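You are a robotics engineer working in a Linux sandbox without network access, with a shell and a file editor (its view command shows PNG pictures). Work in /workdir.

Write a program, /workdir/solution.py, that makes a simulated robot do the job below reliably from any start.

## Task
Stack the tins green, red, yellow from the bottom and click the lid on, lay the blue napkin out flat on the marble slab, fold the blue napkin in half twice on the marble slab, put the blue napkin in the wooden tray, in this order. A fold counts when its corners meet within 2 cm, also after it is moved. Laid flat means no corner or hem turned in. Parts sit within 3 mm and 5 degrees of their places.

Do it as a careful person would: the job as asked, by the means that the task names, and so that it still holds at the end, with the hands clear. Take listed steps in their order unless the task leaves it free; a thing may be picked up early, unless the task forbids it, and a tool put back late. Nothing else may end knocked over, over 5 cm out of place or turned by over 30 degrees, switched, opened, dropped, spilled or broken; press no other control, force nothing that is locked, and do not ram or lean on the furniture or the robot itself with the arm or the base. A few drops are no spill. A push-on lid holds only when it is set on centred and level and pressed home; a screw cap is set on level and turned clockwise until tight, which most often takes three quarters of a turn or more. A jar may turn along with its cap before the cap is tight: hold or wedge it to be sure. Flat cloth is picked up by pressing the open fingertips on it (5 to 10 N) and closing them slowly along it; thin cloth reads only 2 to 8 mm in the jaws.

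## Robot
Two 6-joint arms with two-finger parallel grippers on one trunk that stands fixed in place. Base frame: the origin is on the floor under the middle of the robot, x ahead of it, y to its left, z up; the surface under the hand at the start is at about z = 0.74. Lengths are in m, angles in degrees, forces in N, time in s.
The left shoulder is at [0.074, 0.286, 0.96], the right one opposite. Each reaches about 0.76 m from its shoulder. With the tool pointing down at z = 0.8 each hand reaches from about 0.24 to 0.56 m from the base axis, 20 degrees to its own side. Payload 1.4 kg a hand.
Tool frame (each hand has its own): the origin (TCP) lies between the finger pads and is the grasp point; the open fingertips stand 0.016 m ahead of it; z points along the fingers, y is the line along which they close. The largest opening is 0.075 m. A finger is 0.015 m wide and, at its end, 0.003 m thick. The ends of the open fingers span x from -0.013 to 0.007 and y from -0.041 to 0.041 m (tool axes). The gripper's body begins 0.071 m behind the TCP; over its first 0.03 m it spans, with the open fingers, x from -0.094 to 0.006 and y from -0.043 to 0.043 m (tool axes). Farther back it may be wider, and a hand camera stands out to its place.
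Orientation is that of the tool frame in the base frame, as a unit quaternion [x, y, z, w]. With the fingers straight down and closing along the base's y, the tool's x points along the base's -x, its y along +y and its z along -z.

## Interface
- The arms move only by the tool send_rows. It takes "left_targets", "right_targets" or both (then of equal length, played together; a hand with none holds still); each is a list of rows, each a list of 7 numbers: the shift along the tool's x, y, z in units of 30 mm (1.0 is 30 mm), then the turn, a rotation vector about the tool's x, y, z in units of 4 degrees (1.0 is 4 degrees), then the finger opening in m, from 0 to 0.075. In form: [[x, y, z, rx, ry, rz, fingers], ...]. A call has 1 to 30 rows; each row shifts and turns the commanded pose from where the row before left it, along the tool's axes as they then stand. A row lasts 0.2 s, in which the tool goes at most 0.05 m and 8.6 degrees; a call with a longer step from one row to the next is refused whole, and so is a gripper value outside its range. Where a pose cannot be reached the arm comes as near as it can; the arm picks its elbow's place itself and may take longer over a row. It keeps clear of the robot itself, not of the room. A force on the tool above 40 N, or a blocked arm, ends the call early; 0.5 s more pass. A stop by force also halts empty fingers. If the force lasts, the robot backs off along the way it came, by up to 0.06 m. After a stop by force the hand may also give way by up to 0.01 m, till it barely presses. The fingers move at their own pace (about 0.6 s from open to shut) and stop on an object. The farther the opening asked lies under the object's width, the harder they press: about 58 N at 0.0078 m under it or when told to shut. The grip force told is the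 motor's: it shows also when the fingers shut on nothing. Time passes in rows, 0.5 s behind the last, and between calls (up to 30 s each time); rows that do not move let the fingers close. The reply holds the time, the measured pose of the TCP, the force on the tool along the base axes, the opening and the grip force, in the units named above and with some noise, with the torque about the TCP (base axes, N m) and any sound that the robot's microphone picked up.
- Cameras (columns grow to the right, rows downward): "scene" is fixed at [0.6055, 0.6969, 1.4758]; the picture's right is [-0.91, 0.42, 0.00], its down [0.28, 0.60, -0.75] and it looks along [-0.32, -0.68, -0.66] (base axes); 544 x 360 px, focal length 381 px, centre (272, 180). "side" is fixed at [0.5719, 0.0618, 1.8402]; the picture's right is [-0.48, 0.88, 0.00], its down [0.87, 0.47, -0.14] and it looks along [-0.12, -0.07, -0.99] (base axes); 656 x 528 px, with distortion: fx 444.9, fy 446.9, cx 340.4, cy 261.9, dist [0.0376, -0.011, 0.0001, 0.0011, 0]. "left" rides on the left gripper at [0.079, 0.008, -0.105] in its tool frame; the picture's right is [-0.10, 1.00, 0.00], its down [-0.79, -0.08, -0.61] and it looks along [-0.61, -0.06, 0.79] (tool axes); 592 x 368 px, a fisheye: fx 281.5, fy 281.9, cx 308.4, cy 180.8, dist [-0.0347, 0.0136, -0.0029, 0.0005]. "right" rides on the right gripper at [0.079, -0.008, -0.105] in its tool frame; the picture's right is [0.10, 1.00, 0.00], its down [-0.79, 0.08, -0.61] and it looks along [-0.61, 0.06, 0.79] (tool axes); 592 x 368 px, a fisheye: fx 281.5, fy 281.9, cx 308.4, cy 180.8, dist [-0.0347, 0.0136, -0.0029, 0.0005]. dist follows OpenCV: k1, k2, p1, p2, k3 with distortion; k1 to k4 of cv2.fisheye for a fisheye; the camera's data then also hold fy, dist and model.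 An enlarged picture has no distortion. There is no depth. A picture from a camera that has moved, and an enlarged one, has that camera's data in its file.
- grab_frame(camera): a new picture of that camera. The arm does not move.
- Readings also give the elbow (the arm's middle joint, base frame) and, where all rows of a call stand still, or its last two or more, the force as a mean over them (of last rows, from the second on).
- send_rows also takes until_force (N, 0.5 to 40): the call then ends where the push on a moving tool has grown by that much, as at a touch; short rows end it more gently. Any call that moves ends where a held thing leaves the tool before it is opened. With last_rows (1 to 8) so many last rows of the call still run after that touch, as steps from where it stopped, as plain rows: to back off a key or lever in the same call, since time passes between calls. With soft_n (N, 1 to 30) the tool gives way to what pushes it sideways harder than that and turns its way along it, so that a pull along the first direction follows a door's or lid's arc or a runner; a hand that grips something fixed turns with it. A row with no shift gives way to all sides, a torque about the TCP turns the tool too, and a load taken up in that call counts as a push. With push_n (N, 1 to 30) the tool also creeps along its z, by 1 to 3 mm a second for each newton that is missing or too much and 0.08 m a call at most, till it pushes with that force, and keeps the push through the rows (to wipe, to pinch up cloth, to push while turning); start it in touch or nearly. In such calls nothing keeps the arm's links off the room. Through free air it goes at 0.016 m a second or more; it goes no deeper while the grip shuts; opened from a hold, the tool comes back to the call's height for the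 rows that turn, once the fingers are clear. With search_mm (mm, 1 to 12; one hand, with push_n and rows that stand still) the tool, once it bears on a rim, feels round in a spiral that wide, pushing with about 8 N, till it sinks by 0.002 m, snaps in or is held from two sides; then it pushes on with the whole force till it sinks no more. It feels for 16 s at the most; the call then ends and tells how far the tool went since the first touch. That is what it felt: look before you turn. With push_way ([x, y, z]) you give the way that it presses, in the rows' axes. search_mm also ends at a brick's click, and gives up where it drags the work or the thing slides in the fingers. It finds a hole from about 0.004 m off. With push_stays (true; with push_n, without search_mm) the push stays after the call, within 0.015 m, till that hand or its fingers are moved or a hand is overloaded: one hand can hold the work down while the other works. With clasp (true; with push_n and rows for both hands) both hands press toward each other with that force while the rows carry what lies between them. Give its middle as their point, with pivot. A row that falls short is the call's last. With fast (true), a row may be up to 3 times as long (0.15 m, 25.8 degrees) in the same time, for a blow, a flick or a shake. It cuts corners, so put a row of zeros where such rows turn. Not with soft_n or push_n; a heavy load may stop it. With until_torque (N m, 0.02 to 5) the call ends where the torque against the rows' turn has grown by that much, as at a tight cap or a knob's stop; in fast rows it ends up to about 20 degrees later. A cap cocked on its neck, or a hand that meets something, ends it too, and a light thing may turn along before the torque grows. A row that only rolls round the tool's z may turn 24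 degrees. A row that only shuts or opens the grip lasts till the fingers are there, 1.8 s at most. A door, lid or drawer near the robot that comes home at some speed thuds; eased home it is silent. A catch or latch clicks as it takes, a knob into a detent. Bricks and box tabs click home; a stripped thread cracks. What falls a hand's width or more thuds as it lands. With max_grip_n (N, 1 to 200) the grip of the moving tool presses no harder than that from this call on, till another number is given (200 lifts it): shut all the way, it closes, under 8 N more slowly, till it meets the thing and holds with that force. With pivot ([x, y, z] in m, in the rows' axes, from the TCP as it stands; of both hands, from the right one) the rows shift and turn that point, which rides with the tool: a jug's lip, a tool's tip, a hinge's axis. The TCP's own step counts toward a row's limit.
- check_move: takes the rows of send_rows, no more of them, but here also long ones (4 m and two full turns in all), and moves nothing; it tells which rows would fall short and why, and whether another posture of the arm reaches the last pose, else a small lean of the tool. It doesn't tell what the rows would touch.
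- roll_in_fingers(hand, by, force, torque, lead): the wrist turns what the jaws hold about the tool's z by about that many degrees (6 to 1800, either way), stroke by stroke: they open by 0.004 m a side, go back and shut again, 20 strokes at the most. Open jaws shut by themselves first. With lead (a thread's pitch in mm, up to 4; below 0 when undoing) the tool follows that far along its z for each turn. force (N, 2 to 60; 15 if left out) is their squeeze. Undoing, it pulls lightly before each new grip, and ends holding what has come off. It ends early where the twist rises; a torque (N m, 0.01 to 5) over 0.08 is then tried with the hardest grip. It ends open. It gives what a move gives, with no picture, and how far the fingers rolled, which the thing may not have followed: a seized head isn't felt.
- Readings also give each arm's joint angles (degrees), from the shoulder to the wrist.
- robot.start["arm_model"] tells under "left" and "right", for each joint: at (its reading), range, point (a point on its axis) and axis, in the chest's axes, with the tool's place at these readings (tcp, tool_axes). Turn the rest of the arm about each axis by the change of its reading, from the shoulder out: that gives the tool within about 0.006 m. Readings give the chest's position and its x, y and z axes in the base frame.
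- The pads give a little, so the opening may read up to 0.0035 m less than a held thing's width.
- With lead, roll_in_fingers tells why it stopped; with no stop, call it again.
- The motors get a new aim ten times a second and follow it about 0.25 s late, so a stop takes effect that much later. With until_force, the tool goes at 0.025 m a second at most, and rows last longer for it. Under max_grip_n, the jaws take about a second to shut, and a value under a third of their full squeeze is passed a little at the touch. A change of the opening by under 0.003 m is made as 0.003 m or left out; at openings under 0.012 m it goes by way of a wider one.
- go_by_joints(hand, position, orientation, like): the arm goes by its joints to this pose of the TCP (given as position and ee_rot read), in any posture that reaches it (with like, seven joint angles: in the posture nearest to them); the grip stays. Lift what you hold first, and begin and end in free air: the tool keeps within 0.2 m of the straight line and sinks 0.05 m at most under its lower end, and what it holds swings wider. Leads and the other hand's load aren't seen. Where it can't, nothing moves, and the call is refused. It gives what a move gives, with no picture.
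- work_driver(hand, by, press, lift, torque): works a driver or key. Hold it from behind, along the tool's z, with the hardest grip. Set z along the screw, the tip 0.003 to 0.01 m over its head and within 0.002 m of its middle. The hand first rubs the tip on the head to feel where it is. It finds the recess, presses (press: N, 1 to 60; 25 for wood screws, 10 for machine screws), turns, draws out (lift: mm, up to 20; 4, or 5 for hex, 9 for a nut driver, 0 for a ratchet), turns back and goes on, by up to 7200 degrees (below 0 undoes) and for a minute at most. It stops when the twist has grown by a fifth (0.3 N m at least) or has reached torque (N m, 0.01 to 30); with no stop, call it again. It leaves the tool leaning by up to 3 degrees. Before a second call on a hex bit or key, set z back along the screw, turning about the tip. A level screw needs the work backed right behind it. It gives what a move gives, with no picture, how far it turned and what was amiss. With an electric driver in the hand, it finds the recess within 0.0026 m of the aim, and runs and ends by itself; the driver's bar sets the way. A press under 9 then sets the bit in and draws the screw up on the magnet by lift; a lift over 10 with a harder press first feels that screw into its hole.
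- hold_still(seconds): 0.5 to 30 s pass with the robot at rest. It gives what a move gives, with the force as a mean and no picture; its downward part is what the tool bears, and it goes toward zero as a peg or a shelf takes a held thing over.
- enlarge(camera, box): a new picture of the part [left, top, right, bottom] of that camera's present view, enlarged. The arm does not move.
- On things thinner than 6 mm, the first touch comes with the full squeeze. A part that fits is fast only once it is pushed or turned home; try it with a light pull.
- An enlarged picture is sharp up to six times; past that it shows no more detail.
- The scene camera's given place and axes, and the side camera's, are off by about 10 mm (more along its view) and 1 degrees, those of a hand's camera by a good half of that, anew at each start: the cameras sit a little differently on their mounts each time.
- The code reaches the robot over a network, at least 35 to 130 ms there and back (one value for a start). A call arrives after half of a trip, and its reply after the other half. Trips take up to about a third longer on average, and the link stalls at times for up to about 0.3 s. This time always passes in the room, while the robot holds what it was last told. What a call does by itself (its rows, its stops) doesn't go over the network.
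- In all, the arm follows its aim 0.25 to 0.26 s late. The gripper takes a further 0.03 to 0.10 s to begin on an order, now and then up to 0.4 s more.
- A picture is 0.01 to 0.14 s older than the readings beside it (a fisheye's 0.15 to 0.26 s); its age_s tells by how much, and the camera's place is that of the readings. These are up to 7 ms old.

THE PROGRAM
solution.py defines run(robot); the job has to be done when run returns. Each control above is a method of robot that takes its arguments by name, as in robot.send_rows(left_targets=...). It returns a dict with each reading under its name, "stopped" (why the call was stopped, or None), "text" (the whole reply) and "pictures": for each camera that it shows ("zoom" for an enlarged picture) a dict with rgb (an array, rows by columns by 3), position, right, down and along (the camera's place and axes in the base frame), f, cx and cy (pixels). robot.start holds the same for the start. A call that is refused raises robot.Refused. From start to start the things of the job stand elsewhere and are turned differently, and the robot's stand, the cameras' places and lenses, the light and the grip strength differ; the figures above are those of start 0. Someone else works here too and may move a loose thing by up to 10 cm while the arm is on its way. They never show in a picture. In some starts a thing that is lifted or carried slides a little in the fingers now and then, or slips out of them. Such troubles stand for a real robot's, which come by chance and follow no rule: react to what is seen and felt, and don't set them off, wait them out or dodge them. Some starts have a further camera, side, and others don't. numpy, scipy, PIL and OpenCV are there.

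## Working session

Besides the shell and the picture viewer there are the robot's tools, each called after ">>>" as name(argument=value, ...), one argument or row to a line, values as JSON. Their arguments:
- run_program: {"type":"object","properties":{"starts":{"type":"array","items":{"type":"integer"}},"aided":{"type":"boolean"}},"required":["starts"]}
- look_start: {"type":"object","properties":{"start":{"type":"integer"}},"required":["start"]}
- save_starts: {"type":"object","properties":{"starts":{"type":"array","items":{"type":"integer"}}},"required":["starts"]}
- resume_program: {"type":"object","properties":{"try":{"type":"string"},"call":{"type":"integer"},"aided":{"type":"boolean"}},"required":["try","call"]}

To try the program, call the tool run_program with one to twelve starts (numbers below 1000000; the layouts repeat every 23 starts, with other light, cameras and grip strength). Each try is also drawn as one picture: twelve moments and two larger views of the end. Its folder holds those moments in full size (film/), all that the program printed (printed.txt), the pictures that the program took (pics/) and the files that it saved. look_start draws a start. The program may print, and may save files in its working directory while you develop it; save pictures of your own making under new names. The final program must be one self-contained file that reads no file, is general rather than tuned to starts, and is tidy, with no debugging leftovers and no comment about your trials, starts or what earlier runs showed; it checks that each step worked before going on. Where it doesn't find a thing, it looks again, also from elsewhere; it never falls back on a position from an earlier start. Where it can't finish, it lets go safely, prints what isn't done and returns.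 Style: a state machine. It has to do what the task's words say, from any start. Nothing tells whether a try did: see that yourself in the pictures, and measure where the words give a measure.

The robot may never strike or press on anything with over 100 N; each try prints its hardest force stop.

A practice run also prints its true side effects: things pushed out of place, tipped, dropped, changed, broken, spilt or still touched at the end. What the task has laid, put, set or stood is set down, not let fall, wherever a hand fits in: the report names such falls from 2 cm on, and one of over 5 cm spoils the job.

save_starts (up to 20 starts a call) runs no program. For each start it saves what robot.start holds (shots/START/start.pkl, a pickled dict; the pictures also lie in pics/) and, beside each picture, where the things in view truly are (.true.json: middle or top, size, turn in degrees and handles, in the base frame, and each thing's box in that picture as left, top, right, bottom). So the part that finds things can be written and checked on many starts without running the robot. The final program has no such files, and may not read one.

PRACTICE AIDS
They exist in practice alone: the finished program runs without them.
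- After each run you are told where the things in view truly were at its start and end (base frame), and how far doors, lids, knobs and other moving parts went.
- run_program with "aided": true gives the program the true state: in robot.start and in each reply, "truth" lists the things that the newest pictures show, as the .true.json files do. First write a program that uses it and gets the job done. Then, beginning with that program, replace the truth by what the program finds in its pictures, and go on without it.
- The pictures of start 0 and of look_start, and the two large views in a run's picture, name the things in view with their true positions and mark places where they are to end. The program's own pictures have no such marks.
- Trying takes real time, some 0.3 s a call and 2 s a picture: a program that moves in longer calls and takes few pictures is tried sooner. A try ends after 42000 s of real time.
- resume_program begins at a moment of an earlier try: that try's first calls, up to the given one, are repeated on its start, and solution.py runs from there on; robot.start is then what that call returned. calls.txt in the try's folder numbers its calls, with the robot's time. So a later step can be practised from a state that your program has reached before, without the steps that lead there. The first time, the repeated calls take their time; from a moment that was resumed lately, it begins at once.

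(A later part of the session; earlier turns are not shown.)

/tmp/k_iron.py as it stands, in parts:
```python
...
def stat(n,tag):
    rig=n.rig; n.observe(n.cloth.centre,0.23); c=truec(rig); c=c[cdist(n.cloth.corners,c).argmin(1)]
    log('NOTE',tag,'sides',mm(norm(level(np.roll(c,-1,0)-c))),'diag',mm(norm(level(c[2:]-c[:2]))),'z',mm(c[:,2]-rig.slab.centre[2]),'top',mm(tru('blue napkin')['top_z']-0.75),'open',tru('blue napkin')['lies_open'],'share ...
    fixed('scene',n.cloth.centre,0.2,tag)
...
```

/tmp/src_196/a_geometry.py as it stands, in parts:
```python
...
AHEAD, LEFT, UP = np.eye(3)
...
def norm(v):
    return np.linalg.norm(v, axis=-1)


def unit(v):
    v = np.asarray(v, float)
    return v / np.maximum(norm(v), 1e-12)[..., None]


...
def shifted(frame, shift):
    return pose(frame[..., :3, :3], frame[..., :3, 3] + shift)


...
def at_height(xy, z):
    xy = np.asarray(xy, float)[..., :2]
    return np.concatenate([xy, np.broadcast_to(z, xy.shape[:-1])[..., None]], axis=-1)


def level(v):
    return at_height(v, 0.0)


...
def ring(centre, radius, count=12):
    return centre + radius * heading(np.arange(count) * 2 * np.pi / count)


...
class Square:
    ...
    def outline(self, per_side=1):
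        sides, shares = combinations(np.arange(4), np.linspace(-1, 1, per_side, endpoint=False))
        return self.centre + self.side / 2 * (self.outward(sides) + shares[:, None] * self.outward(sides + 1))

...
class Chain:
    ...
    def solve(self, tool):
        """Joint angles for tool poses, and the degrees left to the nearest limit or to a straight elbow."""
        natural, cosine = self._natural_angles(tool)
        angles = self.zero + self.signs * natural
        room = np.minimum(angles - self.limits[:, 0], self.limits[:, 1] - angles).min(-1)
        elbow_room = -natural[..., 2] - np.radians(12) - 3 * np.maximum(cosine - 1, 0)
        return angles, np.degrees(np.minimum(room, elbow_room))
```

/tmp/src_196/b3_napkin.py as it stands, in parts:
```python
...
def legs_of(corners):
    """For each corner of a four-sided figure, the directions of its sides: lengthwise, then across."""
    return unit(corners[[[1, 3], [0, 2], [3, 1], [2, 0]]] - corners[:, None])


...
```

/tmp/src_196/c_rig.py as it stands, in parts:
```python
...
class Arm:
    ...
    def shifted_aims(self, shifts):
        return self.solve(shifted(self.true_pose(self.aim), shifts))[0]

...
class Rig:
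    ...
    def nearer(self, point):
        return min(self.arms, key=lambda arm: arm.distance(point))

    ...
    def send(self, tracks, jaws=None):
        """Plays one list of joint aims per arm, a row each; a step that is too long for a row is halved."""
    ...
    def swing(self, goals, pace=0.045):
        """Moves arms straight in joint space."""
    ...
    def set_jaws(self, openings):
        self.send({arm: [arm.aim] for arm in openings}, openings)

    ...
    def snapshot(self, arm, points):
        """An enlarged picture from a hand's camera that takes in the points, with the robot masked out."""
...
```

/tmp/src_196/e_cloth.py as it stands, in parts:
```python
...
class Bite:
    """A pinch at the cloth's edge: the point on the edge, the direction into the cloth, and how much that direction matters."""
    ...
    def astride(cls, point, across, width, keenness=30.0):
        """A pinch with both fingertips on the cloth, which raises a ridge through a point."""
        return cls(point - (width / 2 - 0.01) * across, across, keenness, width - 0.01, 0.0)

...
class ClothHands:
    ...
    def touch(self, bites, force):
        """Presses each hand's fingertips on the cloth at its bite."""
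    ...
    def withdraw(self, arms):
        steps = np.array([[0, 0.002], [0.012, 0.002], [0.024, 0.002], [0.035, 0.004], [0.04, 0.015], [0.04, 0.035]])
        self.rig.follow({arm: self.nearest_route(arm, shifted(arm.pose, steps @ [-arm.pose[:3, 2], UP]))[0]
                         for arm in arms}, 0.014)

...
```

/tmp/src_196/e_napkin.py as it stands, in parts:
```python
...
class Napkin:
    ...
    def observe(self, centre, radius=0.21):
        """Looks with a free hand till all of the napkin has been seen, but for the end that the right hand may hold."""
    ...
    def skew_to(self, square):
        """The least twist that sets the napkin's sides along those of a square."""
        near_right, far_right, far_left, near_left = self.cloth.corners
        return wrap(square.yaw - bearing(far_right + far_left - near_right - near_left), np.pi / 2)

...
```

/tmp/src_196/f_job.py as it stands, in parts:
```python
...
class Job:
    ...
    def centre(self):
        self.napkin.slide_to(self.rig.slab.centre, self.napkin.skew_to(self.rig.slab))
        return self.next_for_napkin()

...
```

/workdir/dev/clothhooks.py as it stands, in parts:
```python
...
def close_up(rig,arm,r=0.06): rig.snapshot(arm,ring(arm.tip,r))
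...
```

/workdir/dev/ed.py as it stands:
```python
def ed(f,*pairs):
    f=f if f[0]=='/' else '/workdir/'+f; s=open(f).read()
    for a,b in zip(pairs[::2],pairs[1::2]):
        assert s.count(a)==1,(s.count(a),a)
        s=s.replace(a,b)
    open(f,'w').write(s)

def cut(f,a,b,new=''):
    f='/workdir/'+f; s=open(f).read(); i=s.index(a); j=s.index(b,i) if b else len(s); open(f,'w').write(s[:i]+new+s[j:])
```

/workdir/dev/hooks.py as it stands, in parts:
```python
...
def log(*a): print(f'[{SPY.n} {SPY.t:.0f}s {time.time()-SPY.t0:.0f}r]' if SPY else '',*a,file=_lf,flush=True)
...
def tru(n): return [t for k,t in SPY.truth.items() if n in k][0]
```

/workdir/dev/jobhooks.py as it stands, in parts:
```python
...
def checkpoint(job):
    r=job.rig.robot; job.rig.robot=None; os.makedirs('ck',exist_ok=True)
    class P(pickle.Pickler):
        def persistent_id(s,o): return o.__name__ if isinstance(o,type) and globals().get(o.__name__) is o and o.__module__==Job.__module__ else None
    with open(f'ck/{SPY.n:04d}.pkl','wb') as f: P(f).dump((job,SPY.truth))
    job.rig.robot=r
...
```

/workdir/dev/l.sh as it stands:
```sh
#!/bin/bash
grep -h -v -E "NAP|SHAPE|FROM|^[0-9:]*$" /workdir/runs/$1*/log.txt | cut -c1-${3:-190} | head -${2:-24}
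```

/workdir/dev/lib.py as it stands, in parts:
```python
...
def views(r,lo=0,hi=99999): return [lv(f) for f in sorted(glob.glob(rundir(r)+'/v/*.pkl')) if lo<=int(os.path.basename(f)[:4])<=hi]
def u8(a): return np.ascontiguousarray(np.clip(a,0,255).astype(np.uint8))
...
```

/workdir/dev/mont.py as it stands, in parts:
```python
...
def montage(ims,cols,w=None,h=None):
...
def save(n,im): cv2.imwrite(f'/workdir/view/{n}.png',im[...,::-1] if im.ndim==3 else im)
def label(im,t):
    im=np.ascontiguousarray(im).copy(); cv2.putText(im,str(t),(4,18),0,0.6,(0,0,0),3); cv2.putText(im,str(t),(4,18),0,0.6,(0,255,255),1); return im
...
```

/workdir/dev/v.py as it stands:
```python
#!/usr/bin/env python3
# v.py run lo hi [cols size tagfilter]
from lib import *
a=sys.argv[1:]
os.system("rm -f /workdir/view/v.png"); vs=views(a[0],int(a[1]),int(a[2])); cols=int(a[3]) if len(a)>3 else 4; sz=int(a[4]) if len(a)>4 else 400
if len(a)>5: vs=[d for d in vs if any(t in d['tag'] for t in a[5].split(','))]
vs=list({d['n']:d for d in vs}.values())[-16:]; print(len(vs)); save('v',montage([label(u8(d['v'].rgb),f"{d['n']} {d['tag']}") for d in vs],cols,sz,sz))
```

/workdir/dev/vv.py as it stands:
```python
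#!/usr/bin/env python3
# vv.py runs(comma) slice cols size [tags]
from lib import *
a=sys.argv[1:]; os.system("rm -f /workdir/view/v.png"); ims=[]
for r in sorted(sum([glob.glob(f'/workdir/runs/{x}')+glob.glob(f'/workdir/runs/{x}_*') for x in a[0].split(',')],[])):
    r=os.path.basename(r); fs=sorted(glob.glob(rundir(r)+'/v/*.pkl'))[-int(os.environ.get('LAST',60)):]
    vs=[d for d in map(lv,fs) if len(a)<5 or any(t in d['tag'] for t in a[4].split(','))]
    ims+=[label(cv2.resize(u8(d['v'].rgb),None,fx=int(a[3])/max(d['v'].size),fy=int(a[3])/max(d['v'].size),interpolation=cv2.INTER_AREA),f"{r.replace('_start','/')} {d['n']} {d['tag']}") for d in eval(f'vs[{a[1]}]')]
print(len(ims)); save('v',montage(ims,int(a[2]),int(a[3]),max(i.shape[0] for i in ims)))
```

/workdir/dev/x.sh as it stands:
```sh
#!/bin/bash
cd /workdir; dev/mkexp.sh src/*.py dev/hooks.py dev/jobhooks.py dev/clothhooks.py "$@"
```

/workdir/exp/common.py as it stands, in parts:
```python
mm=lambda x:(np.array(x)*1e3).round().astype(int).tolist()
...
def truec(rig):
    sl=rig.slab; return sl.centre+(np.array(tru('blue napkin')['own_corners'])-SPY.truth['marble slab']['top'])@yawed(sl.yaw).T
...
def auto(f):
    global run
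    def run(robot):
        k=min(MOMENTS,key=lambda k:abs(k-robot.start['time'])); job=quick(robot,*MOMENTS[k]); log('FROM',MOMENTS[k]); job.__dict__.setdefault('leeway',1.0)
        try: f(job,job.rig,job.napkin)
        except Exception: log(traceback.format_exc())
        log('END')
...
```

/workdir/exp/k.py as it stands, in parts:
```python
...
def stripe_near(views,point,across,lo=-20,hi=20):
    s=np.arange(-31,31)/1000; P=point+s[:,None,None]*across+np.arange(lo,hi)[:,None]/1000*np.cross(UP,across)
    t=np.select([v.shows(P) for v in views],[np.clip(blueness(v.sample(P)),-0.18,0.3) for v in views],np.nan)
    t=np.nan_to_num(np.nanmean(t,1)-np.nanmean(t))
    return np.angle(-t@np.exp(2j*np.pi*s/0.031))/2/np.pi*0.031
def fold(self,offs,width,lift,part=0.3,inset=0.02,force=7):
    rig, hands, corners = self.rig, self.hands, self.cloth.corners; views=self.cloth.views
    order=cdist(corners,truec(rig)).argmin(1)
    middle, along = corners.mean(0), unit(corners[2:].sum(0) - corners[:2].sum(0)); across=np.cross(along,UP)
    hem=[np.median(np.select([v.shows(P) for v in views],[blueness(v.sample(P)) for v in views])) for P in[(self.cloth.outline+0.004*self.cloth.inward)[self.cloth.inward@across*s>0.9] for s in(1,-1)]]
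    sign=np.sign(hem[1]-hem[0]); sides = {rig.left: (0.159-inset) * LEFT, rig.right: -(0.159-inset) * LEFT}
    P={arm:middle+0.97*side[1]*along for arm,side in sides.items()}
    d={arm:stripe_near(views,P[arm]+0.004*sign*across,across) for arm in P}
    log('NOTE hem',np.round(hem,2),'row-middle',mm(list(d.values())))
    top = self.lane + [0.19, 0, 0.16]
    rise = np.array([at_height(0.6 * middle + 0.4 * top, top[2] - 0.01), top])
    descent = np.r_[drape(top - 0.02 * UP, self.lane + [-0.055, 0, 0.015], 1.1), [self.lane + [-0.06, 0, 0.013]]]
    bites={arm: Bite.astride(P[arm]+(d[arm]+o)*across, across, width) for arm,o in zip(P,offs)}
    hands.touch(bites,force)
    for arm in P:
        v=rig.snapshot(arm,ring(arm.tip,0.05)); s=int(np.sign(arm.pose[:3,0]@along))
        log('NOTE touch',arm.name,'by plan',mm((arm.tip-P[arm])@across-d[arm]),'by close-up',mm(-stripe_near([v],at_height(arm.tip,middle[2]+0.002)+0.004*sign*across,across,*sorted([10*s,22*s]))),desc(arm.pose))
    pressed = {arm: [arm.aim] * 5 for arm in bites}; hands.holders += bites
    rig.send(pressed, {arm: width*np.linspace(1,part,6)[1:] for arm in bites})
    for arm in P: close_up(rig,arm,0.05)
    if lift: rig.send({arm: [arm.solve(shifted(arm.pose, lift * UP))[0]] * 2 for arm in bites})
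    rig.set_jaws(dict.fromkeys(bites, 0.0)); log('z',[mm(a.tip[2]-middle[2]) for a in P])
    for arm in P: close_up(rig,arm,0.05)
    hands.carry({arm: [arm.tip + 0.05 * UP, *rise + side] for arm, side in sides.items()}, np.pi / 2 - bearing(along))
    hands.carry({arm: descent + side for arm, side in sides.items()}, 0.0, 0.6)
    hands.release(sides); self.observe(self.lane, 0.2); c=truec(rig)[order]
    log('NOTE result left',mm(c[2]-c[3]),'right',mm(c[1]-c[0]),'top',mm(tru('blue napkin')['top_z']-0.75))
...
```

View /workdir/view/v.png

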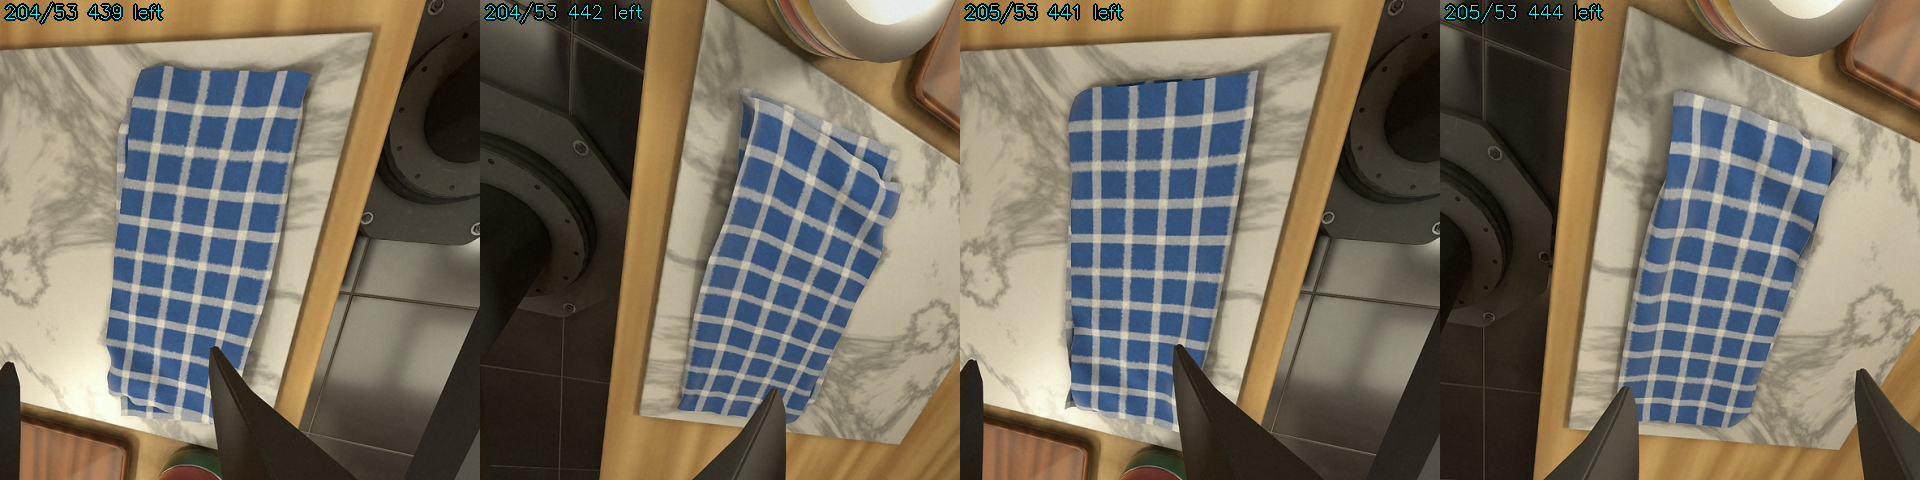

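```bash
cd /workdir && python3 - <<'EOF'
import sys; sys.path.insert(0,'dev')
from ed import *
cut('exp/k.py',"V={204","auto(f)","""def stat(n,tag):
    rig=n.rig; n.observe(n.cloth.centre,0.23); c=truec(rig); c=c[cdist(n.cloth.corners,c).argmin(1)]; e=n.cloth.corners
    log('NOTE',tag,'sides',mm(norm(level(np.roll(c,-1,0)-c))),'diag',mm(norm(level(c[2:]-c[:2]))),mm(norm(e[2:]-e[:2])),'z',mm(c[:,2]-rig.slab.centre[2]),'top',mm(tru('blue napkin')['top_z']-0.75),'open',tru('blue napkin')['lies_open'],'at',mm(e.mean(0)-rig.slab.centre),round(np.degrees(n.skew_to(rig.slab))))
def tug(n,i,way,inset=0.012,force=6):
    rig,h=n.rig,n.hands; co=n.cloth.corners; out=-unit(legs_of(co)[i].sum(0)); tip=max(n.cloth.outline,key=lambda p:p@out); p=tip-inset*1.41*out
    arm=rig.nearer(p); h.touch({arm:Bite.astride(p,out,0.0001,1.0)},force)
    rig.send({arm:arm.shifted_aims(np.linspace(0,way,6)[1:,None]*out)})
    rig.swing({arm: arm.solve(shifted(arm.pose, 0.002 * UP))[0]}, 0.015); h.withdraw([arm]); stat(n,f'tug{i}')
def f(job,rig,n):
    stat(n,'start')
    for i,w in((2,0.025),(1,0.03),(3,0.03),(0,0.075)): tug(n,i,w)
    checkpoint(job); log('CK'); fold(n,(0,0),0.04,0.004,inset=0.013)
""")
EOF
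dev/x.sh exp/common.py exp/k.py
```

```text
(no output)
```

>>> resume_program(
  try="155_start53",
  call=403,
  aided=true,
)

```text
start 53: the program ran to its end; ended at 821 s after 99 calls; force stops 0; side effects: none; picture: runs/206_start53/film.png
truly, at the start (base frame, m): green tiffin tin middle [0.336, 0.523, 0.763], turned 39.0 degrees; red tiffin tin middle [0.386, 0.044, 0.763], turned -122.0 degrees; yellow tiffin tin middle [0.346, 0.654, 0.763], turned -77.0 degrees; tiffin lid middle [0.442, -0.085, 0.754], turned 172.0 degrees; blue napkin middle [0.638, 0.003, 0.763], its own corners [[0.634, 0.024, 0.741], [0.712, -0.054, 0.741], [0.673, 0.046, 0.741], [0.528, 0.056, 0.742]], 17% lying open; marble slab top [0.46, 0.29, 0.75], turned -90.0 degrees; lunch tray top [0.53, 0.602, 0.745], turned -90.0 degrees; wooden tray middle [0.53, 0.602, 0.751], turned -90.0 degrees
truly, at the end (base frame, m): green tiffin tin middle [0.336, 0.525, 0.763], turned 38.0 degrees; red tiffin tin middle [0.336, 0.526, 0.803], turned -52.0 degrees; yellow tiffin tin middle [0.336, 0.527, 0.843], turned -76.0 degrees; tiffin lid middle [0.336, 0.527, 0.874], turned -118.0 degrees; blue napkin middle [0.392, 0.284, 0.754], its own corners [[0.437, 0.444, 0.763], [0.466, 0.424, 0.751], [0.467, 0.121, 0.751], [0.464, 0.136, 0.751]], 49% lying open; marble slab top [0.46, 0.29, 0.75], turned -90.0 degrees; lunch tray top [0.53, 0.602, 0.745], turned -90.0 degrees
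```

```bash
cd /workdir; dev/l.sh 206 40 | grep -v seen; cd dev; python3 vv.py 206 -10: 5 384
```

```text
[409 661s 5r] NOTE start sides [299, 307, 297, 307] diag [417, 439] [421, 442] z [8, 1, 1, 1] top 14 open 0.95 at [8, 2, 0] 2
[422 681s 32r] NOTE tug2 sides [299, 310, 303, 307] diag [423, 439] [425, 442] z [8, 1, 1, 1] top 14 open 0.95 at [10, 3, 0] 2
[434 701s 58r] NOTE tug1 sides [303, 313, 303, 306] diag [424, 443] [430, 447] z [10, 1, 1, 1] top 13 open 0.96 at [13, -1, 0] 2
[455 732s 105r] NOTE tug3 sides [300, 310, 310, 308] diag [423, 446] [426, 450] z [10, 1, 1, 1] top 11 open 0.95 at [0, 14, 0] 3
[470 757s 139r] NOTE tug0 sides [309, 312, 307, 313] diag [434, 444] [436, 443] z [5, 1, 1, -9] top 9 open 0.97 at [-37, -22, 0] -1
[470 757s 139r] CK
[470 757s 139r] NOTE hem [0.34 0.52] row-middle [-5, -3]
[480 775s 167r] NOTE touch left by plan -1 by close-up 3 yaw -88 z [-0.01  0.2  -0.98]
[482 776s 171r] NOTE touch right by plan 0 by close-up 4 yaw 91 z [-0.    0.5  -0.86]
[489 797s 265r]   shut [1.8, 1.8]
[489 797s 265r] z [5, 7]
[496 810s 317r]   release at [1.8, 1.8]
[502 821s 332r] NOTE result left [29, -20, -12] right [3, -15, 0] top 18
[502 821s 332r] END
10
```

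View /workdir/view/v.png

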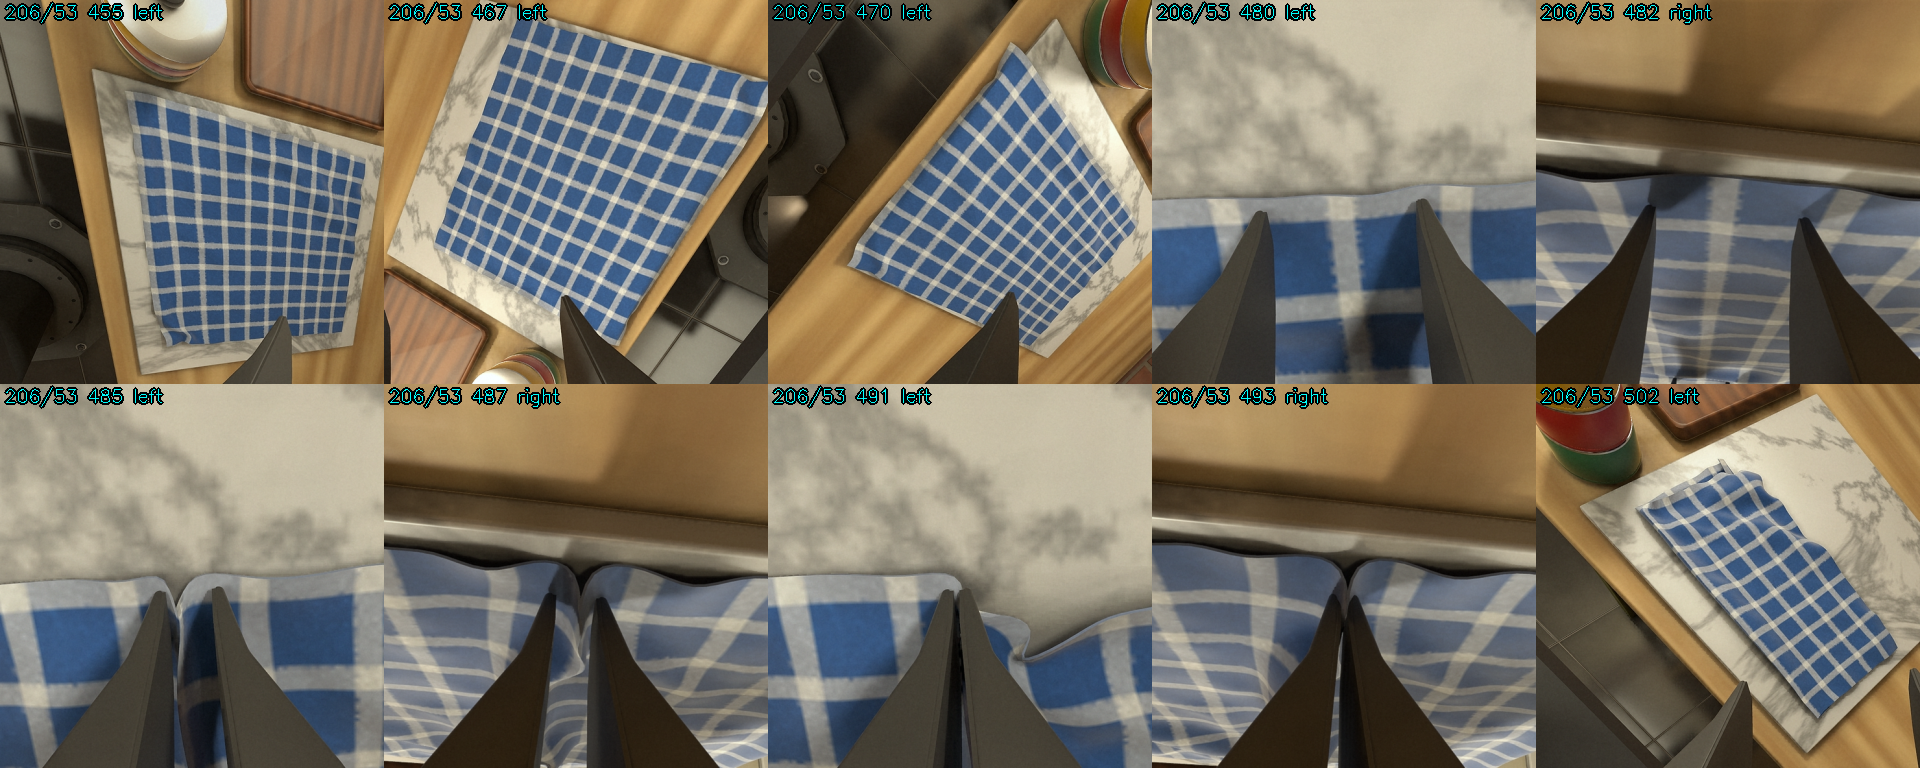

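```bash
cd /workdir/dev; python3 v.py 206_start53 480 493 3 640
```

```text
6
```

View /workdir/view/v.png

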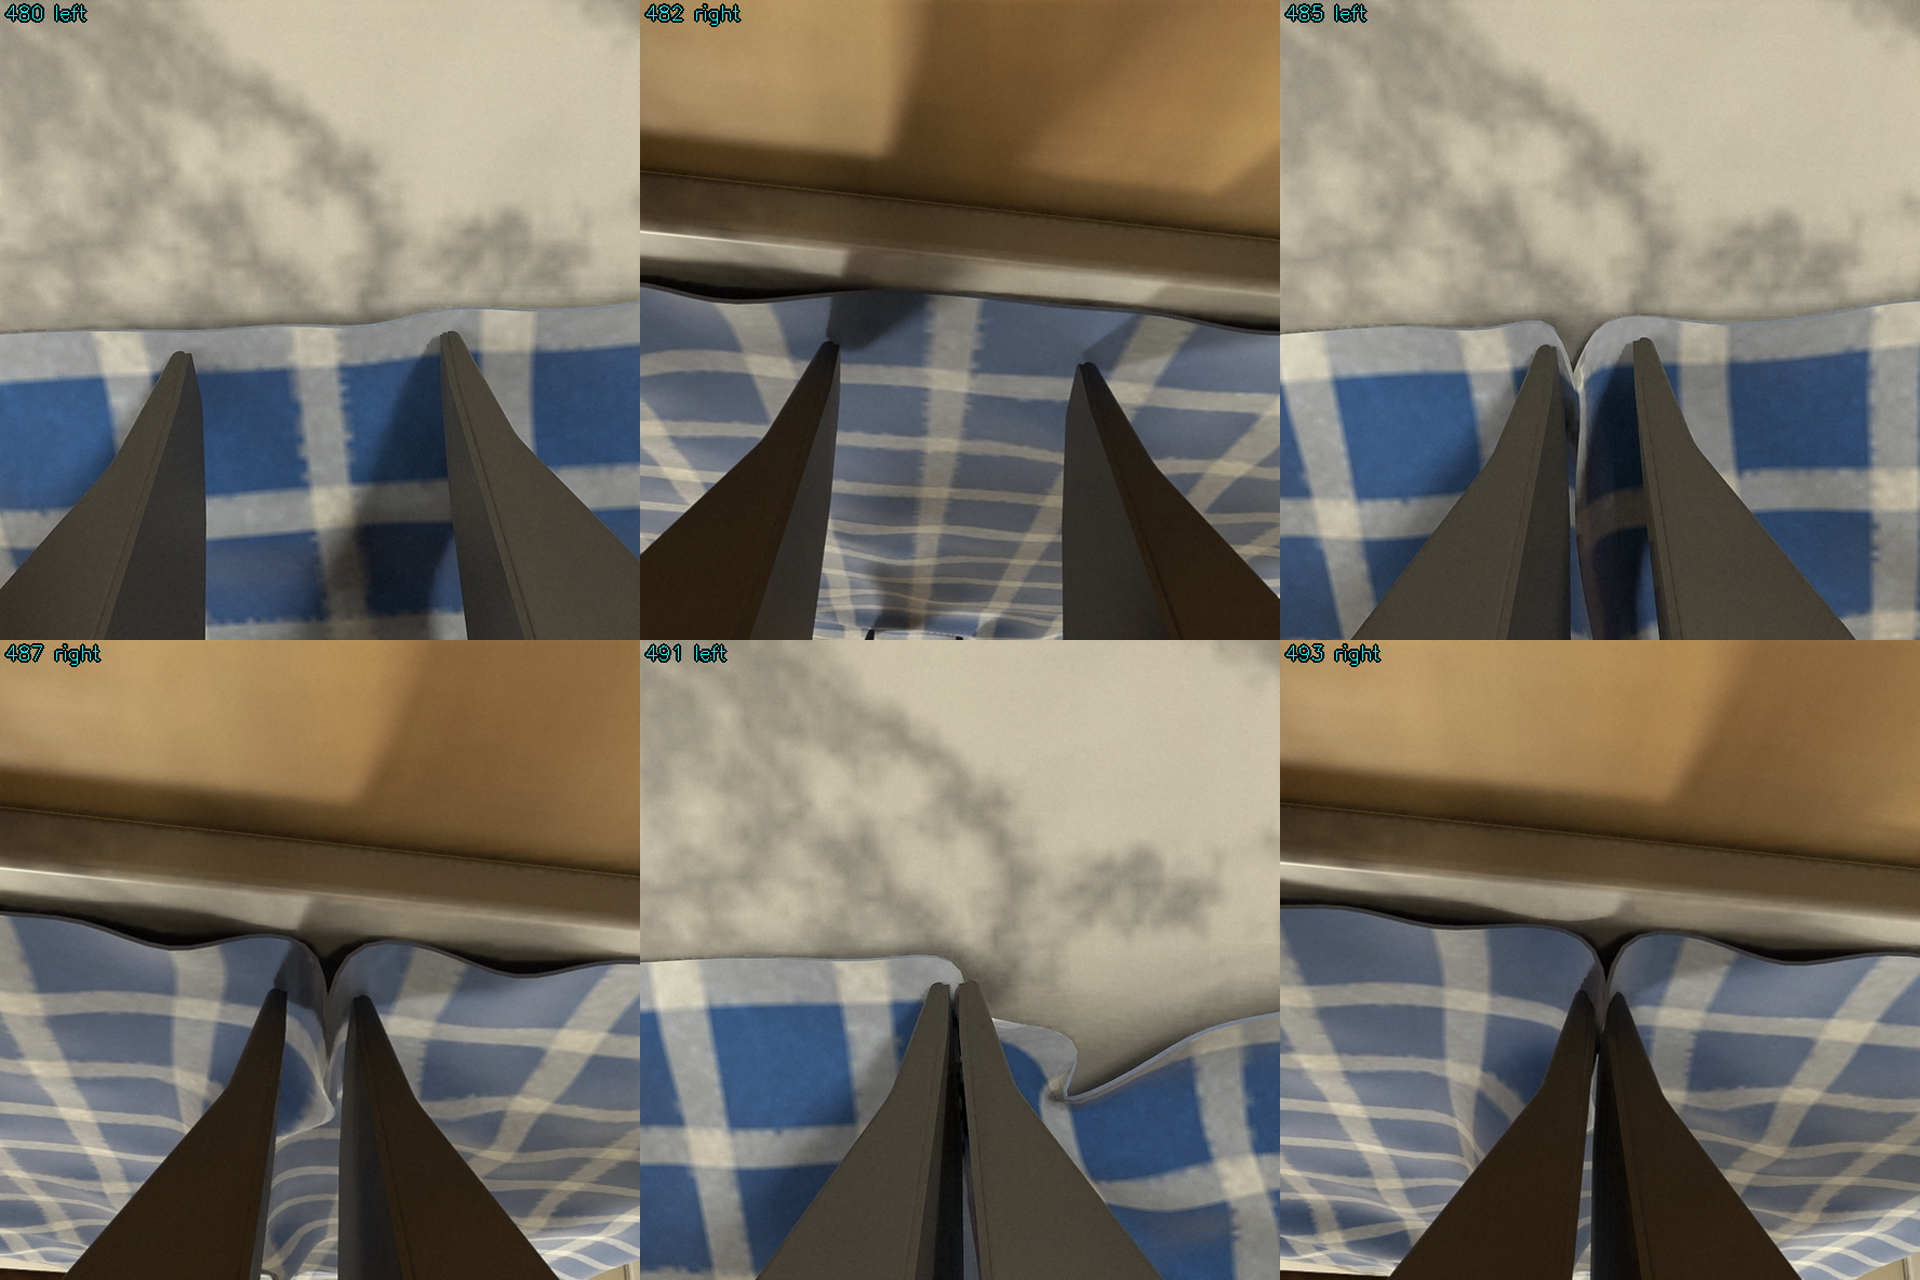

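```bash
cd /workdir && cp exp/k.py /tmp/k_fold.py && python3 - <<'EOF'
import sys; sys.path.insert(0,'dev')
from ed import *
cut('exp/k.py',"def f(job","auto(f)","""def f(job,rig,n):
    arm,h=rig.left,n.hands
    for k,(side,j,w,o) in enumerate([(2,-3,31,0),(2,-1,31,4),(2,1,31,-4),(1,-3,27,0),(1,-1,34,0),(1,1,31,7),(1,3,61,0),(0,0,61,4)]):
        n.observe(n.cloth.centre,0.2); co=n.cloth.corners; a,b=co[side],co[side+1]; way=unit(b-a); inward=np.cross(UP,way); way=way*np.sign(way@(AHEAD-LEFT))
        P=(a+b)/2+0.031*j*way; P=n.cloth.outline[norm(n.cloth.outline-P).argmin()]+0.015*inward
        P=P+stripe_near(n.cloth.views,P+0.004*way,way)*way; bite=Bite.astride(P+o/1000*way,way,w/1000)
        bite.later=lambda poses,yaws:3*(poses[:,:3,0]@inward>0)
        h.touch({arm:bite},7); v=rig.snapshot(arm,ring(arm.tip,0.06))
        off=-stripe_near([v],at_height(arm.tip,P[2]+0.002)+0.004*way,way,-12,12); aim=arm.aim
        rig.send({arm:[aim]*5},{arm:w/1000*np.linspace(1,0.3,6)[1:]}); rig.set_jaws({arm:0.0}); close_up(rig,arm,0.06)
        log('NOTE',side,j,'width',w,'offset',o,mm(off),'jaws',arm.opening,'top',mm(tru('blue napkin')['top_z']-0.75))
        rig.send({arm:[aim]*5},{arm:w/1000*np.linspace(0.4,1,5)}); h.withdraw([arm])
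""")
EOF
dev/x.sh exp/common.py exp/k.py
```

```text
(no output)
```

>>> resume_program(
  try="155_start53",
  call=403,
  aided=true,
)

```text
start 53: the program ran to its end; ended at 920 s after 169 calls; force stops 0; side effects: none; picture: runs/207_start53/film.png
truly, at the start (base frame, m): green tiffin tin middle [0.336, 0.523, 0.763], turned 39.0 degrees; red tiffin tin middle [0.386, 0.044, 0.763], turned -122.0 degrees; yellow tiffin tin middle [0.346, 0.654, 0.763], turned -77.0 degrees; tiffin lid middle [0.442, -0.085, 0.754], turned 172.0 degrees; blue napkin middle [0.638, 0.003, 0.763], its own corners [[0.634, 0.024, 0.741], [0.712, -0.054, 0.741], [0.673, 0.046, 0.741], [0.528, 0.056, 0.742]], 17% lying open; marble slab top [0.46, 0.29, 0.75], turned -90.0 degrees; lunch tray top [0.53, 0.602, 0.745], turned -90.0 degrees; wooden tray middle [0.53, 0.602, 0.751], turned -90.0 degrees
truly, at the end (base frame, m): green tiffin tin middle [0.337, 0.524, 0.763], turned 39.0 degrees; red tiffin tin middle [0.337, 0.525, 0.803], turned -51.0 degrees; yellow tiffin tin middle [0.337, 0.525, 0.843], turned -74.0 degrees; tiffin lid middle [0.337, 0.525, 0.874], turned -116.0 degrees; blue napkin middle [0.483, 0.292, 0.753], its own corners [[0.33, 0.442, 0.751], [0.632, 0.437, 0.751], [0.625, 0.137, 0.751], [0.358, 0.136, 0.76]], 90% lying open; marble slab top [0.46, 0.29, 0.75], turned -90.0 degrees; lunch tray top [0.53, 0.602, 0.745], turned -90.0 degrees
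solution.py:2445: RuntimeWarning: Mean of empty slice
  t=np.nan_to_num(np.nanmean(t,1)-np.nanmean(t))
```

```bash
cd /workdir; dev/l.sh 207 40 | grep -v seen; cd dev; cat > t_tmp.py <<'EOF'
from lib import *
vs=[d for d in views(sys.argv[1]) if d.get('opening',1)<0.01]
save('v',montage([label(u8(d['v'].rgb),f"{d['n']} {d['tag']}") for d in vs],4,480,480))
EOF
python3 t_tmp.py 207
```

```text
[419 682s 63r] NOTE 2 -3 width 31 offset 0 3 jaws 0.002 top 14
[437 710s 129r] NOTE 2 -1 width 31 offset 4 12 jaws 0.002 top 14
[457 746s 207r] NOTE 2 1 width 31 offset -4 -2 jaws 0.0018 top 11
[480 778s 270r] NOTE 1 -3 width 27 offset 0 -6 jaws 0.0018 top 18
[503 811s 350r] NOTE 1 -1 width 34 offset 0 -7 jaws 0.002 top 14
[523 845s 427r] NOTE 1 1 width 31 offset 7 12 jaws 0.002 top 14
[546 882s 504r] NOTE 1 3 width 61 offset 0 3 jaws 0.0025 top 19
[570 915s 568r] NOTE 0 0 width 61 offset 4 6 jaws 0.0025 top 24
[572 920s 580r] END
```

View /workdir/view/v.png

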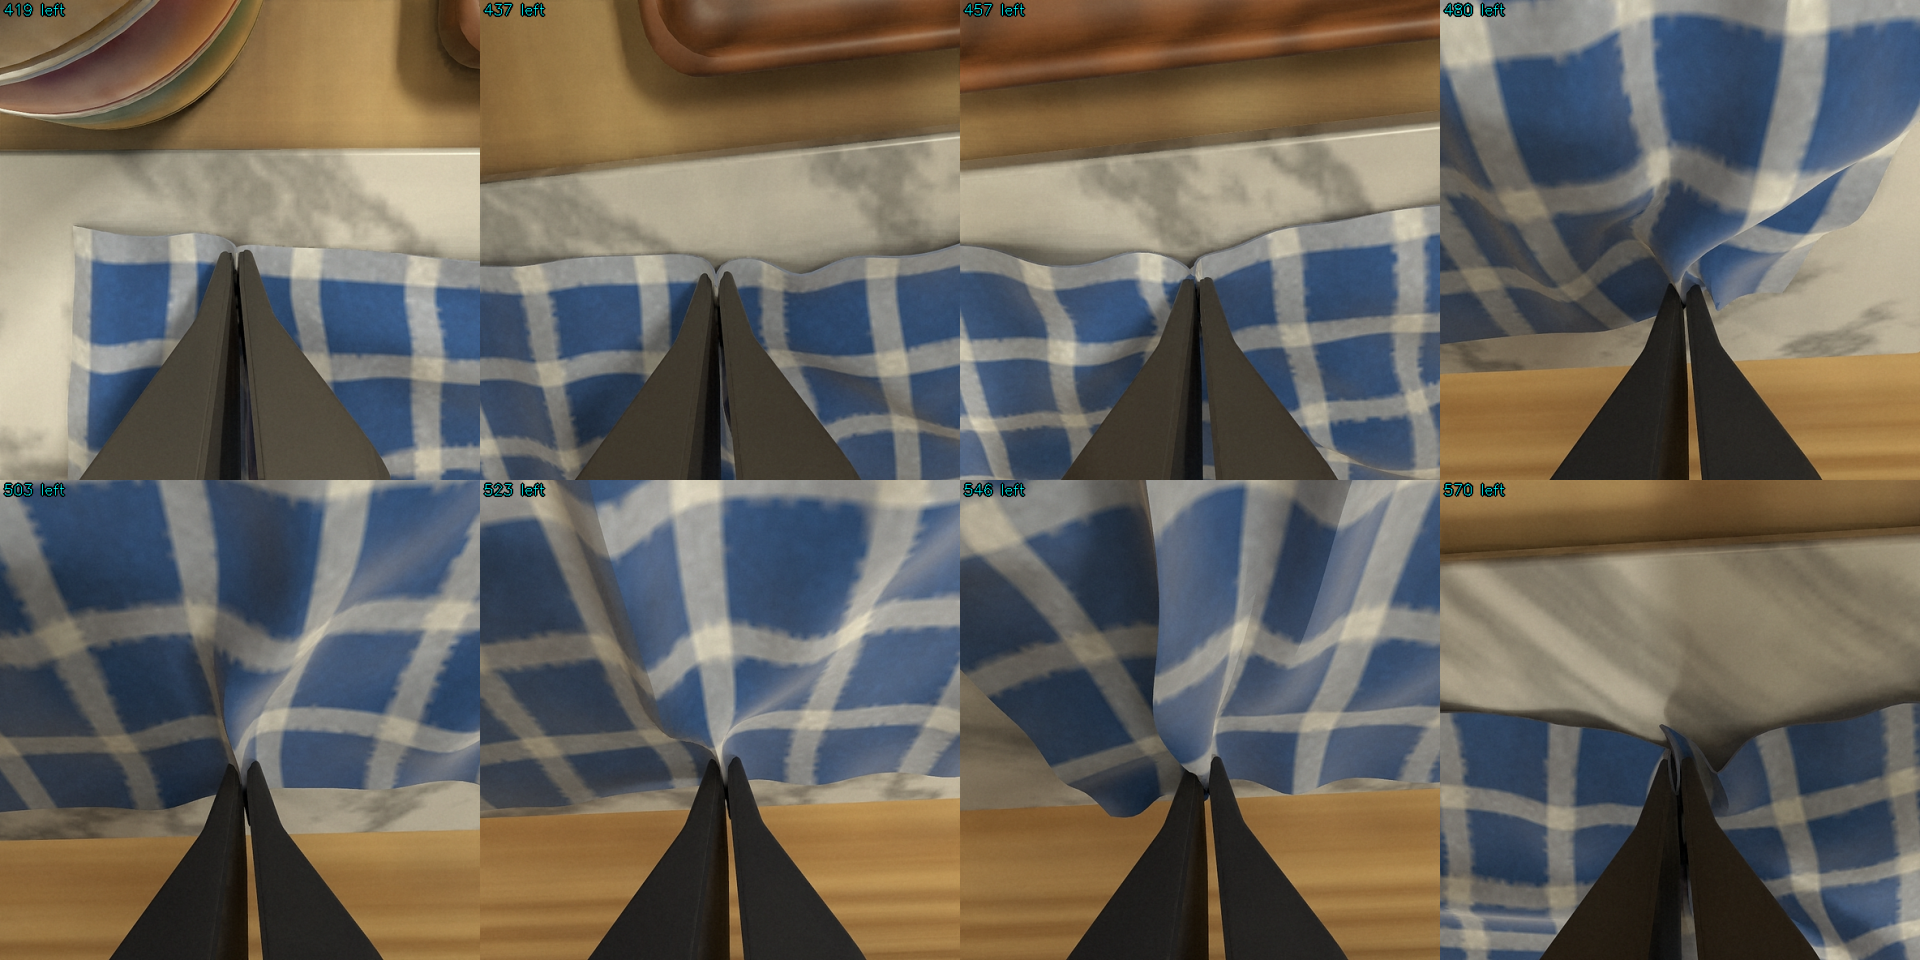

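```bash
cd /workdir && cp /tmp/k_fold.py exp/k.py && python3 - <<'EOF'
import sys; sys.path.insert(0,'dev')
from ed import *
cut('exp/k.py',"def f(job","auto(f)","""def f(job,rig,n): stat(n,'start'); fold(n,(-0.001,-0.001),0.03,0.0,inset=0.015)
""")
ed('exp/k.py',"    for arm in P: close_up(rig,arm,0.05)\n    if lift","    if lift")
EOF
dev/x.sh exp/common.py exp/k.py
```

```text
(no output)
```

>>> resume_program(
  try="155_start53",
  call=403,
  aided=true,
)

```text
start 53: the program ran to its end; ended at 712 s after 36 calls; force stops 0; side effects: none; picture: runs/208_start53/film.png
truly, at the start (base frame, m): green tiffin tin middle [0.336, 0.523, 0.763], turned 39.0 degrees; red tiffin tin middle [0.386, 0.044, 0.763], turned -122.0 degrees; yellow tiffin tin middle [0.346, 0.654, 0.763], turned -77.0 degrees; tiffin lid middle [0.442, -0.085, 0.754], turned 172.0 degrees; blue napkin middle [0.638, 0.003, 0.763], its own corners [[0.634, 0.024, 0.741], [0.712, -0.054, 0.741], [0.673, 0.046, 0.741], [0.528, 0.056, 0.742]], 17% lying open; marble slab top [0.46, 0.29, 0.75], turned -90.0 degrees; lunch tray top [0.53, 0.602, 0.745], turned -90.0 degrees; wooden tray middle [0.53, 0.602, 0.751], turned -90.0 degrees
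truly, at the end (base frame, m): green tiffin tin middle [0.337, 0.524, 0.763], turned 39.0 degrees; red tiffin tin middle [0.337, 0.525, 0.803], turned -51.0 degrees; yellow tiffin tin middle [0.337, 0.525, 0.843], turned -74.0 degrees; tiffin lid middle [0.337, 0.525, 0.874], turned -116.0 degrees; blue napkin middle [0.388, 0.288, 0.754], its own corners [[0.446, 0.451, 0.756], [0.443, 0.424, 0.754], [0.47, 0.134, 0.751], [0.463, 0.141, 0.751]], 48% lying open; marble slab top [0.46, 0.29, 0.75], turned -90.0 degrees; lunch tray top [0.53, 0.602, 0.745], turned -90.0 degrees; wooden tray middle [0.53, 0.602, 0.751], turned -90.0 degrees
solution.py:2445: RuntimeWarning: Mean of empty slice
  t=np.nan_to_num(np.nanmean(t,1)-np.nanmean(t))
```

>>> resume_program(
  try="099_start15",
  call=295,
  aided=true,
)

```text
start 15: the program ran to its end; ended at 456 s after 36 calls; force stops 0; side effects: none; picture: runs/209_start15/film.png
truly, at the start (base frame, m): green tiffin tin middle [0.295, 0.54, 0.763], turned -90.0 degrees; red tiffin tin middle [0.307, 0.056, 0.763], turned -113.0 degrees; yellow tiffin tin middle [0.277, 0.66, 0.763], turned 119.0 degrees; tiffin lid middle [0.272, -0.083, 0.754], turned 131.0 degrees; blue napkin middle [0.556, 0.024, 0.76], its own corners [[0.559, 0.053, 0.741], [0.631, -0.002, 0.742], [0.59, 0.061, 0.778], [0.464, 0.024, 0.741]], 21% lying open; marble slab top [0.41, 0.29, 0.75], turned -90.0 degrees; lunch tray top [0.468, 0.6, 0.745], turned -89.0 degrees; wooden tray middle [0.468, 0.6, 0.751], turned -89.0 degrees
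truly, at the end (base frame, m): green tiffin tin middle [0.295, 0.54, 0.763], turned -90.0 degrees; red tiffin tin middle [0.295, 0.541, 0.803], turned -43.0 degrees; yellow tiffin tin middle [0.295, 0.542, 0.843], turned 121.0 degrees; tiffin lid middle [0.295, 0.542, 0.874], turned -148.0 degrees; blue napkin middle [0.388, 0.285, 0.753], its own corners [[0.464, 0.437, 0.751], [0.469, 0.441, 0.751], [0.469, 0.13, 0.751], [0.434, 0.124, 0.752]], 51% lying open; marble slab top [0.41, 0.29, 0.75], turned -90.0 degrees; lunch tray top [0.468, 0.6, 0.745], turned -89.0 degrees
```

```bash
cd /workdir; dev/l.sh 208 40 | grep -v seen; dev/l.sh 209 40 | grep -v seen; cd dev; python3 vv.py 208,209 2:7 5 384
```

```text
[409 661s 5r] NOTE start sides [299, 307, 297, 307] diag [417, 439] [421, 442] z [8, 1, 1, 1] top 14 open 0.95 at [9, 2, 0] 2
[409 661s 5r] NOTE hem [-0.02  0.47] row-middle [-4, -4]
[419 677s 26r] NOTE touch left by plan -1 by close-up 0 yaw 90 z [-0.01  0.   -1.  ]
[421 678s 31r] NOTE touch right by plan 0 by close-up 2 yaw 90 z [ 0.    0.66 -0.75]
[423 681s 41r]   shut [2.0, 1.8]
[423 681s 41r] z [-1, 4]
[430 694s 96r]   release at [1.8, 1.8]
[439 712s 118r] NOTE result left [-3, -27, -2] right [7, -7, 0] top 25
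[439 712s 118r] END
[301 405s 8r] NOTE start sides [307, 300, 313, 314] diag [435, 437] [439, 433] z [1, 1, 1, 1] top 9 open 0.96 at [-3, 0, 0] -4
[301 405s 8r] NOTE hem [-0.02  0.52] row-middle [-1, 1]
[311 424s 31r] NOTE touch left by plan -3 by close-up -1 yaw -87 z [-0.   -0.01 -1.  ]
[313 425s 35r] NOTE touch right by plan -2 by close-up -4 yaw 93 z [-0.03  0.49 -0.87]
[315 428s 49r]   shut [1.8, 1.4]
[315 428s 49r] z [1, 4]
[322 441s 110r]   release at [1.8, 1.4]
[331 456s 129r] NOTE result left [5, 4, 0] right [35, 6, -1] top 19
[331 456s 129r] END
10
```

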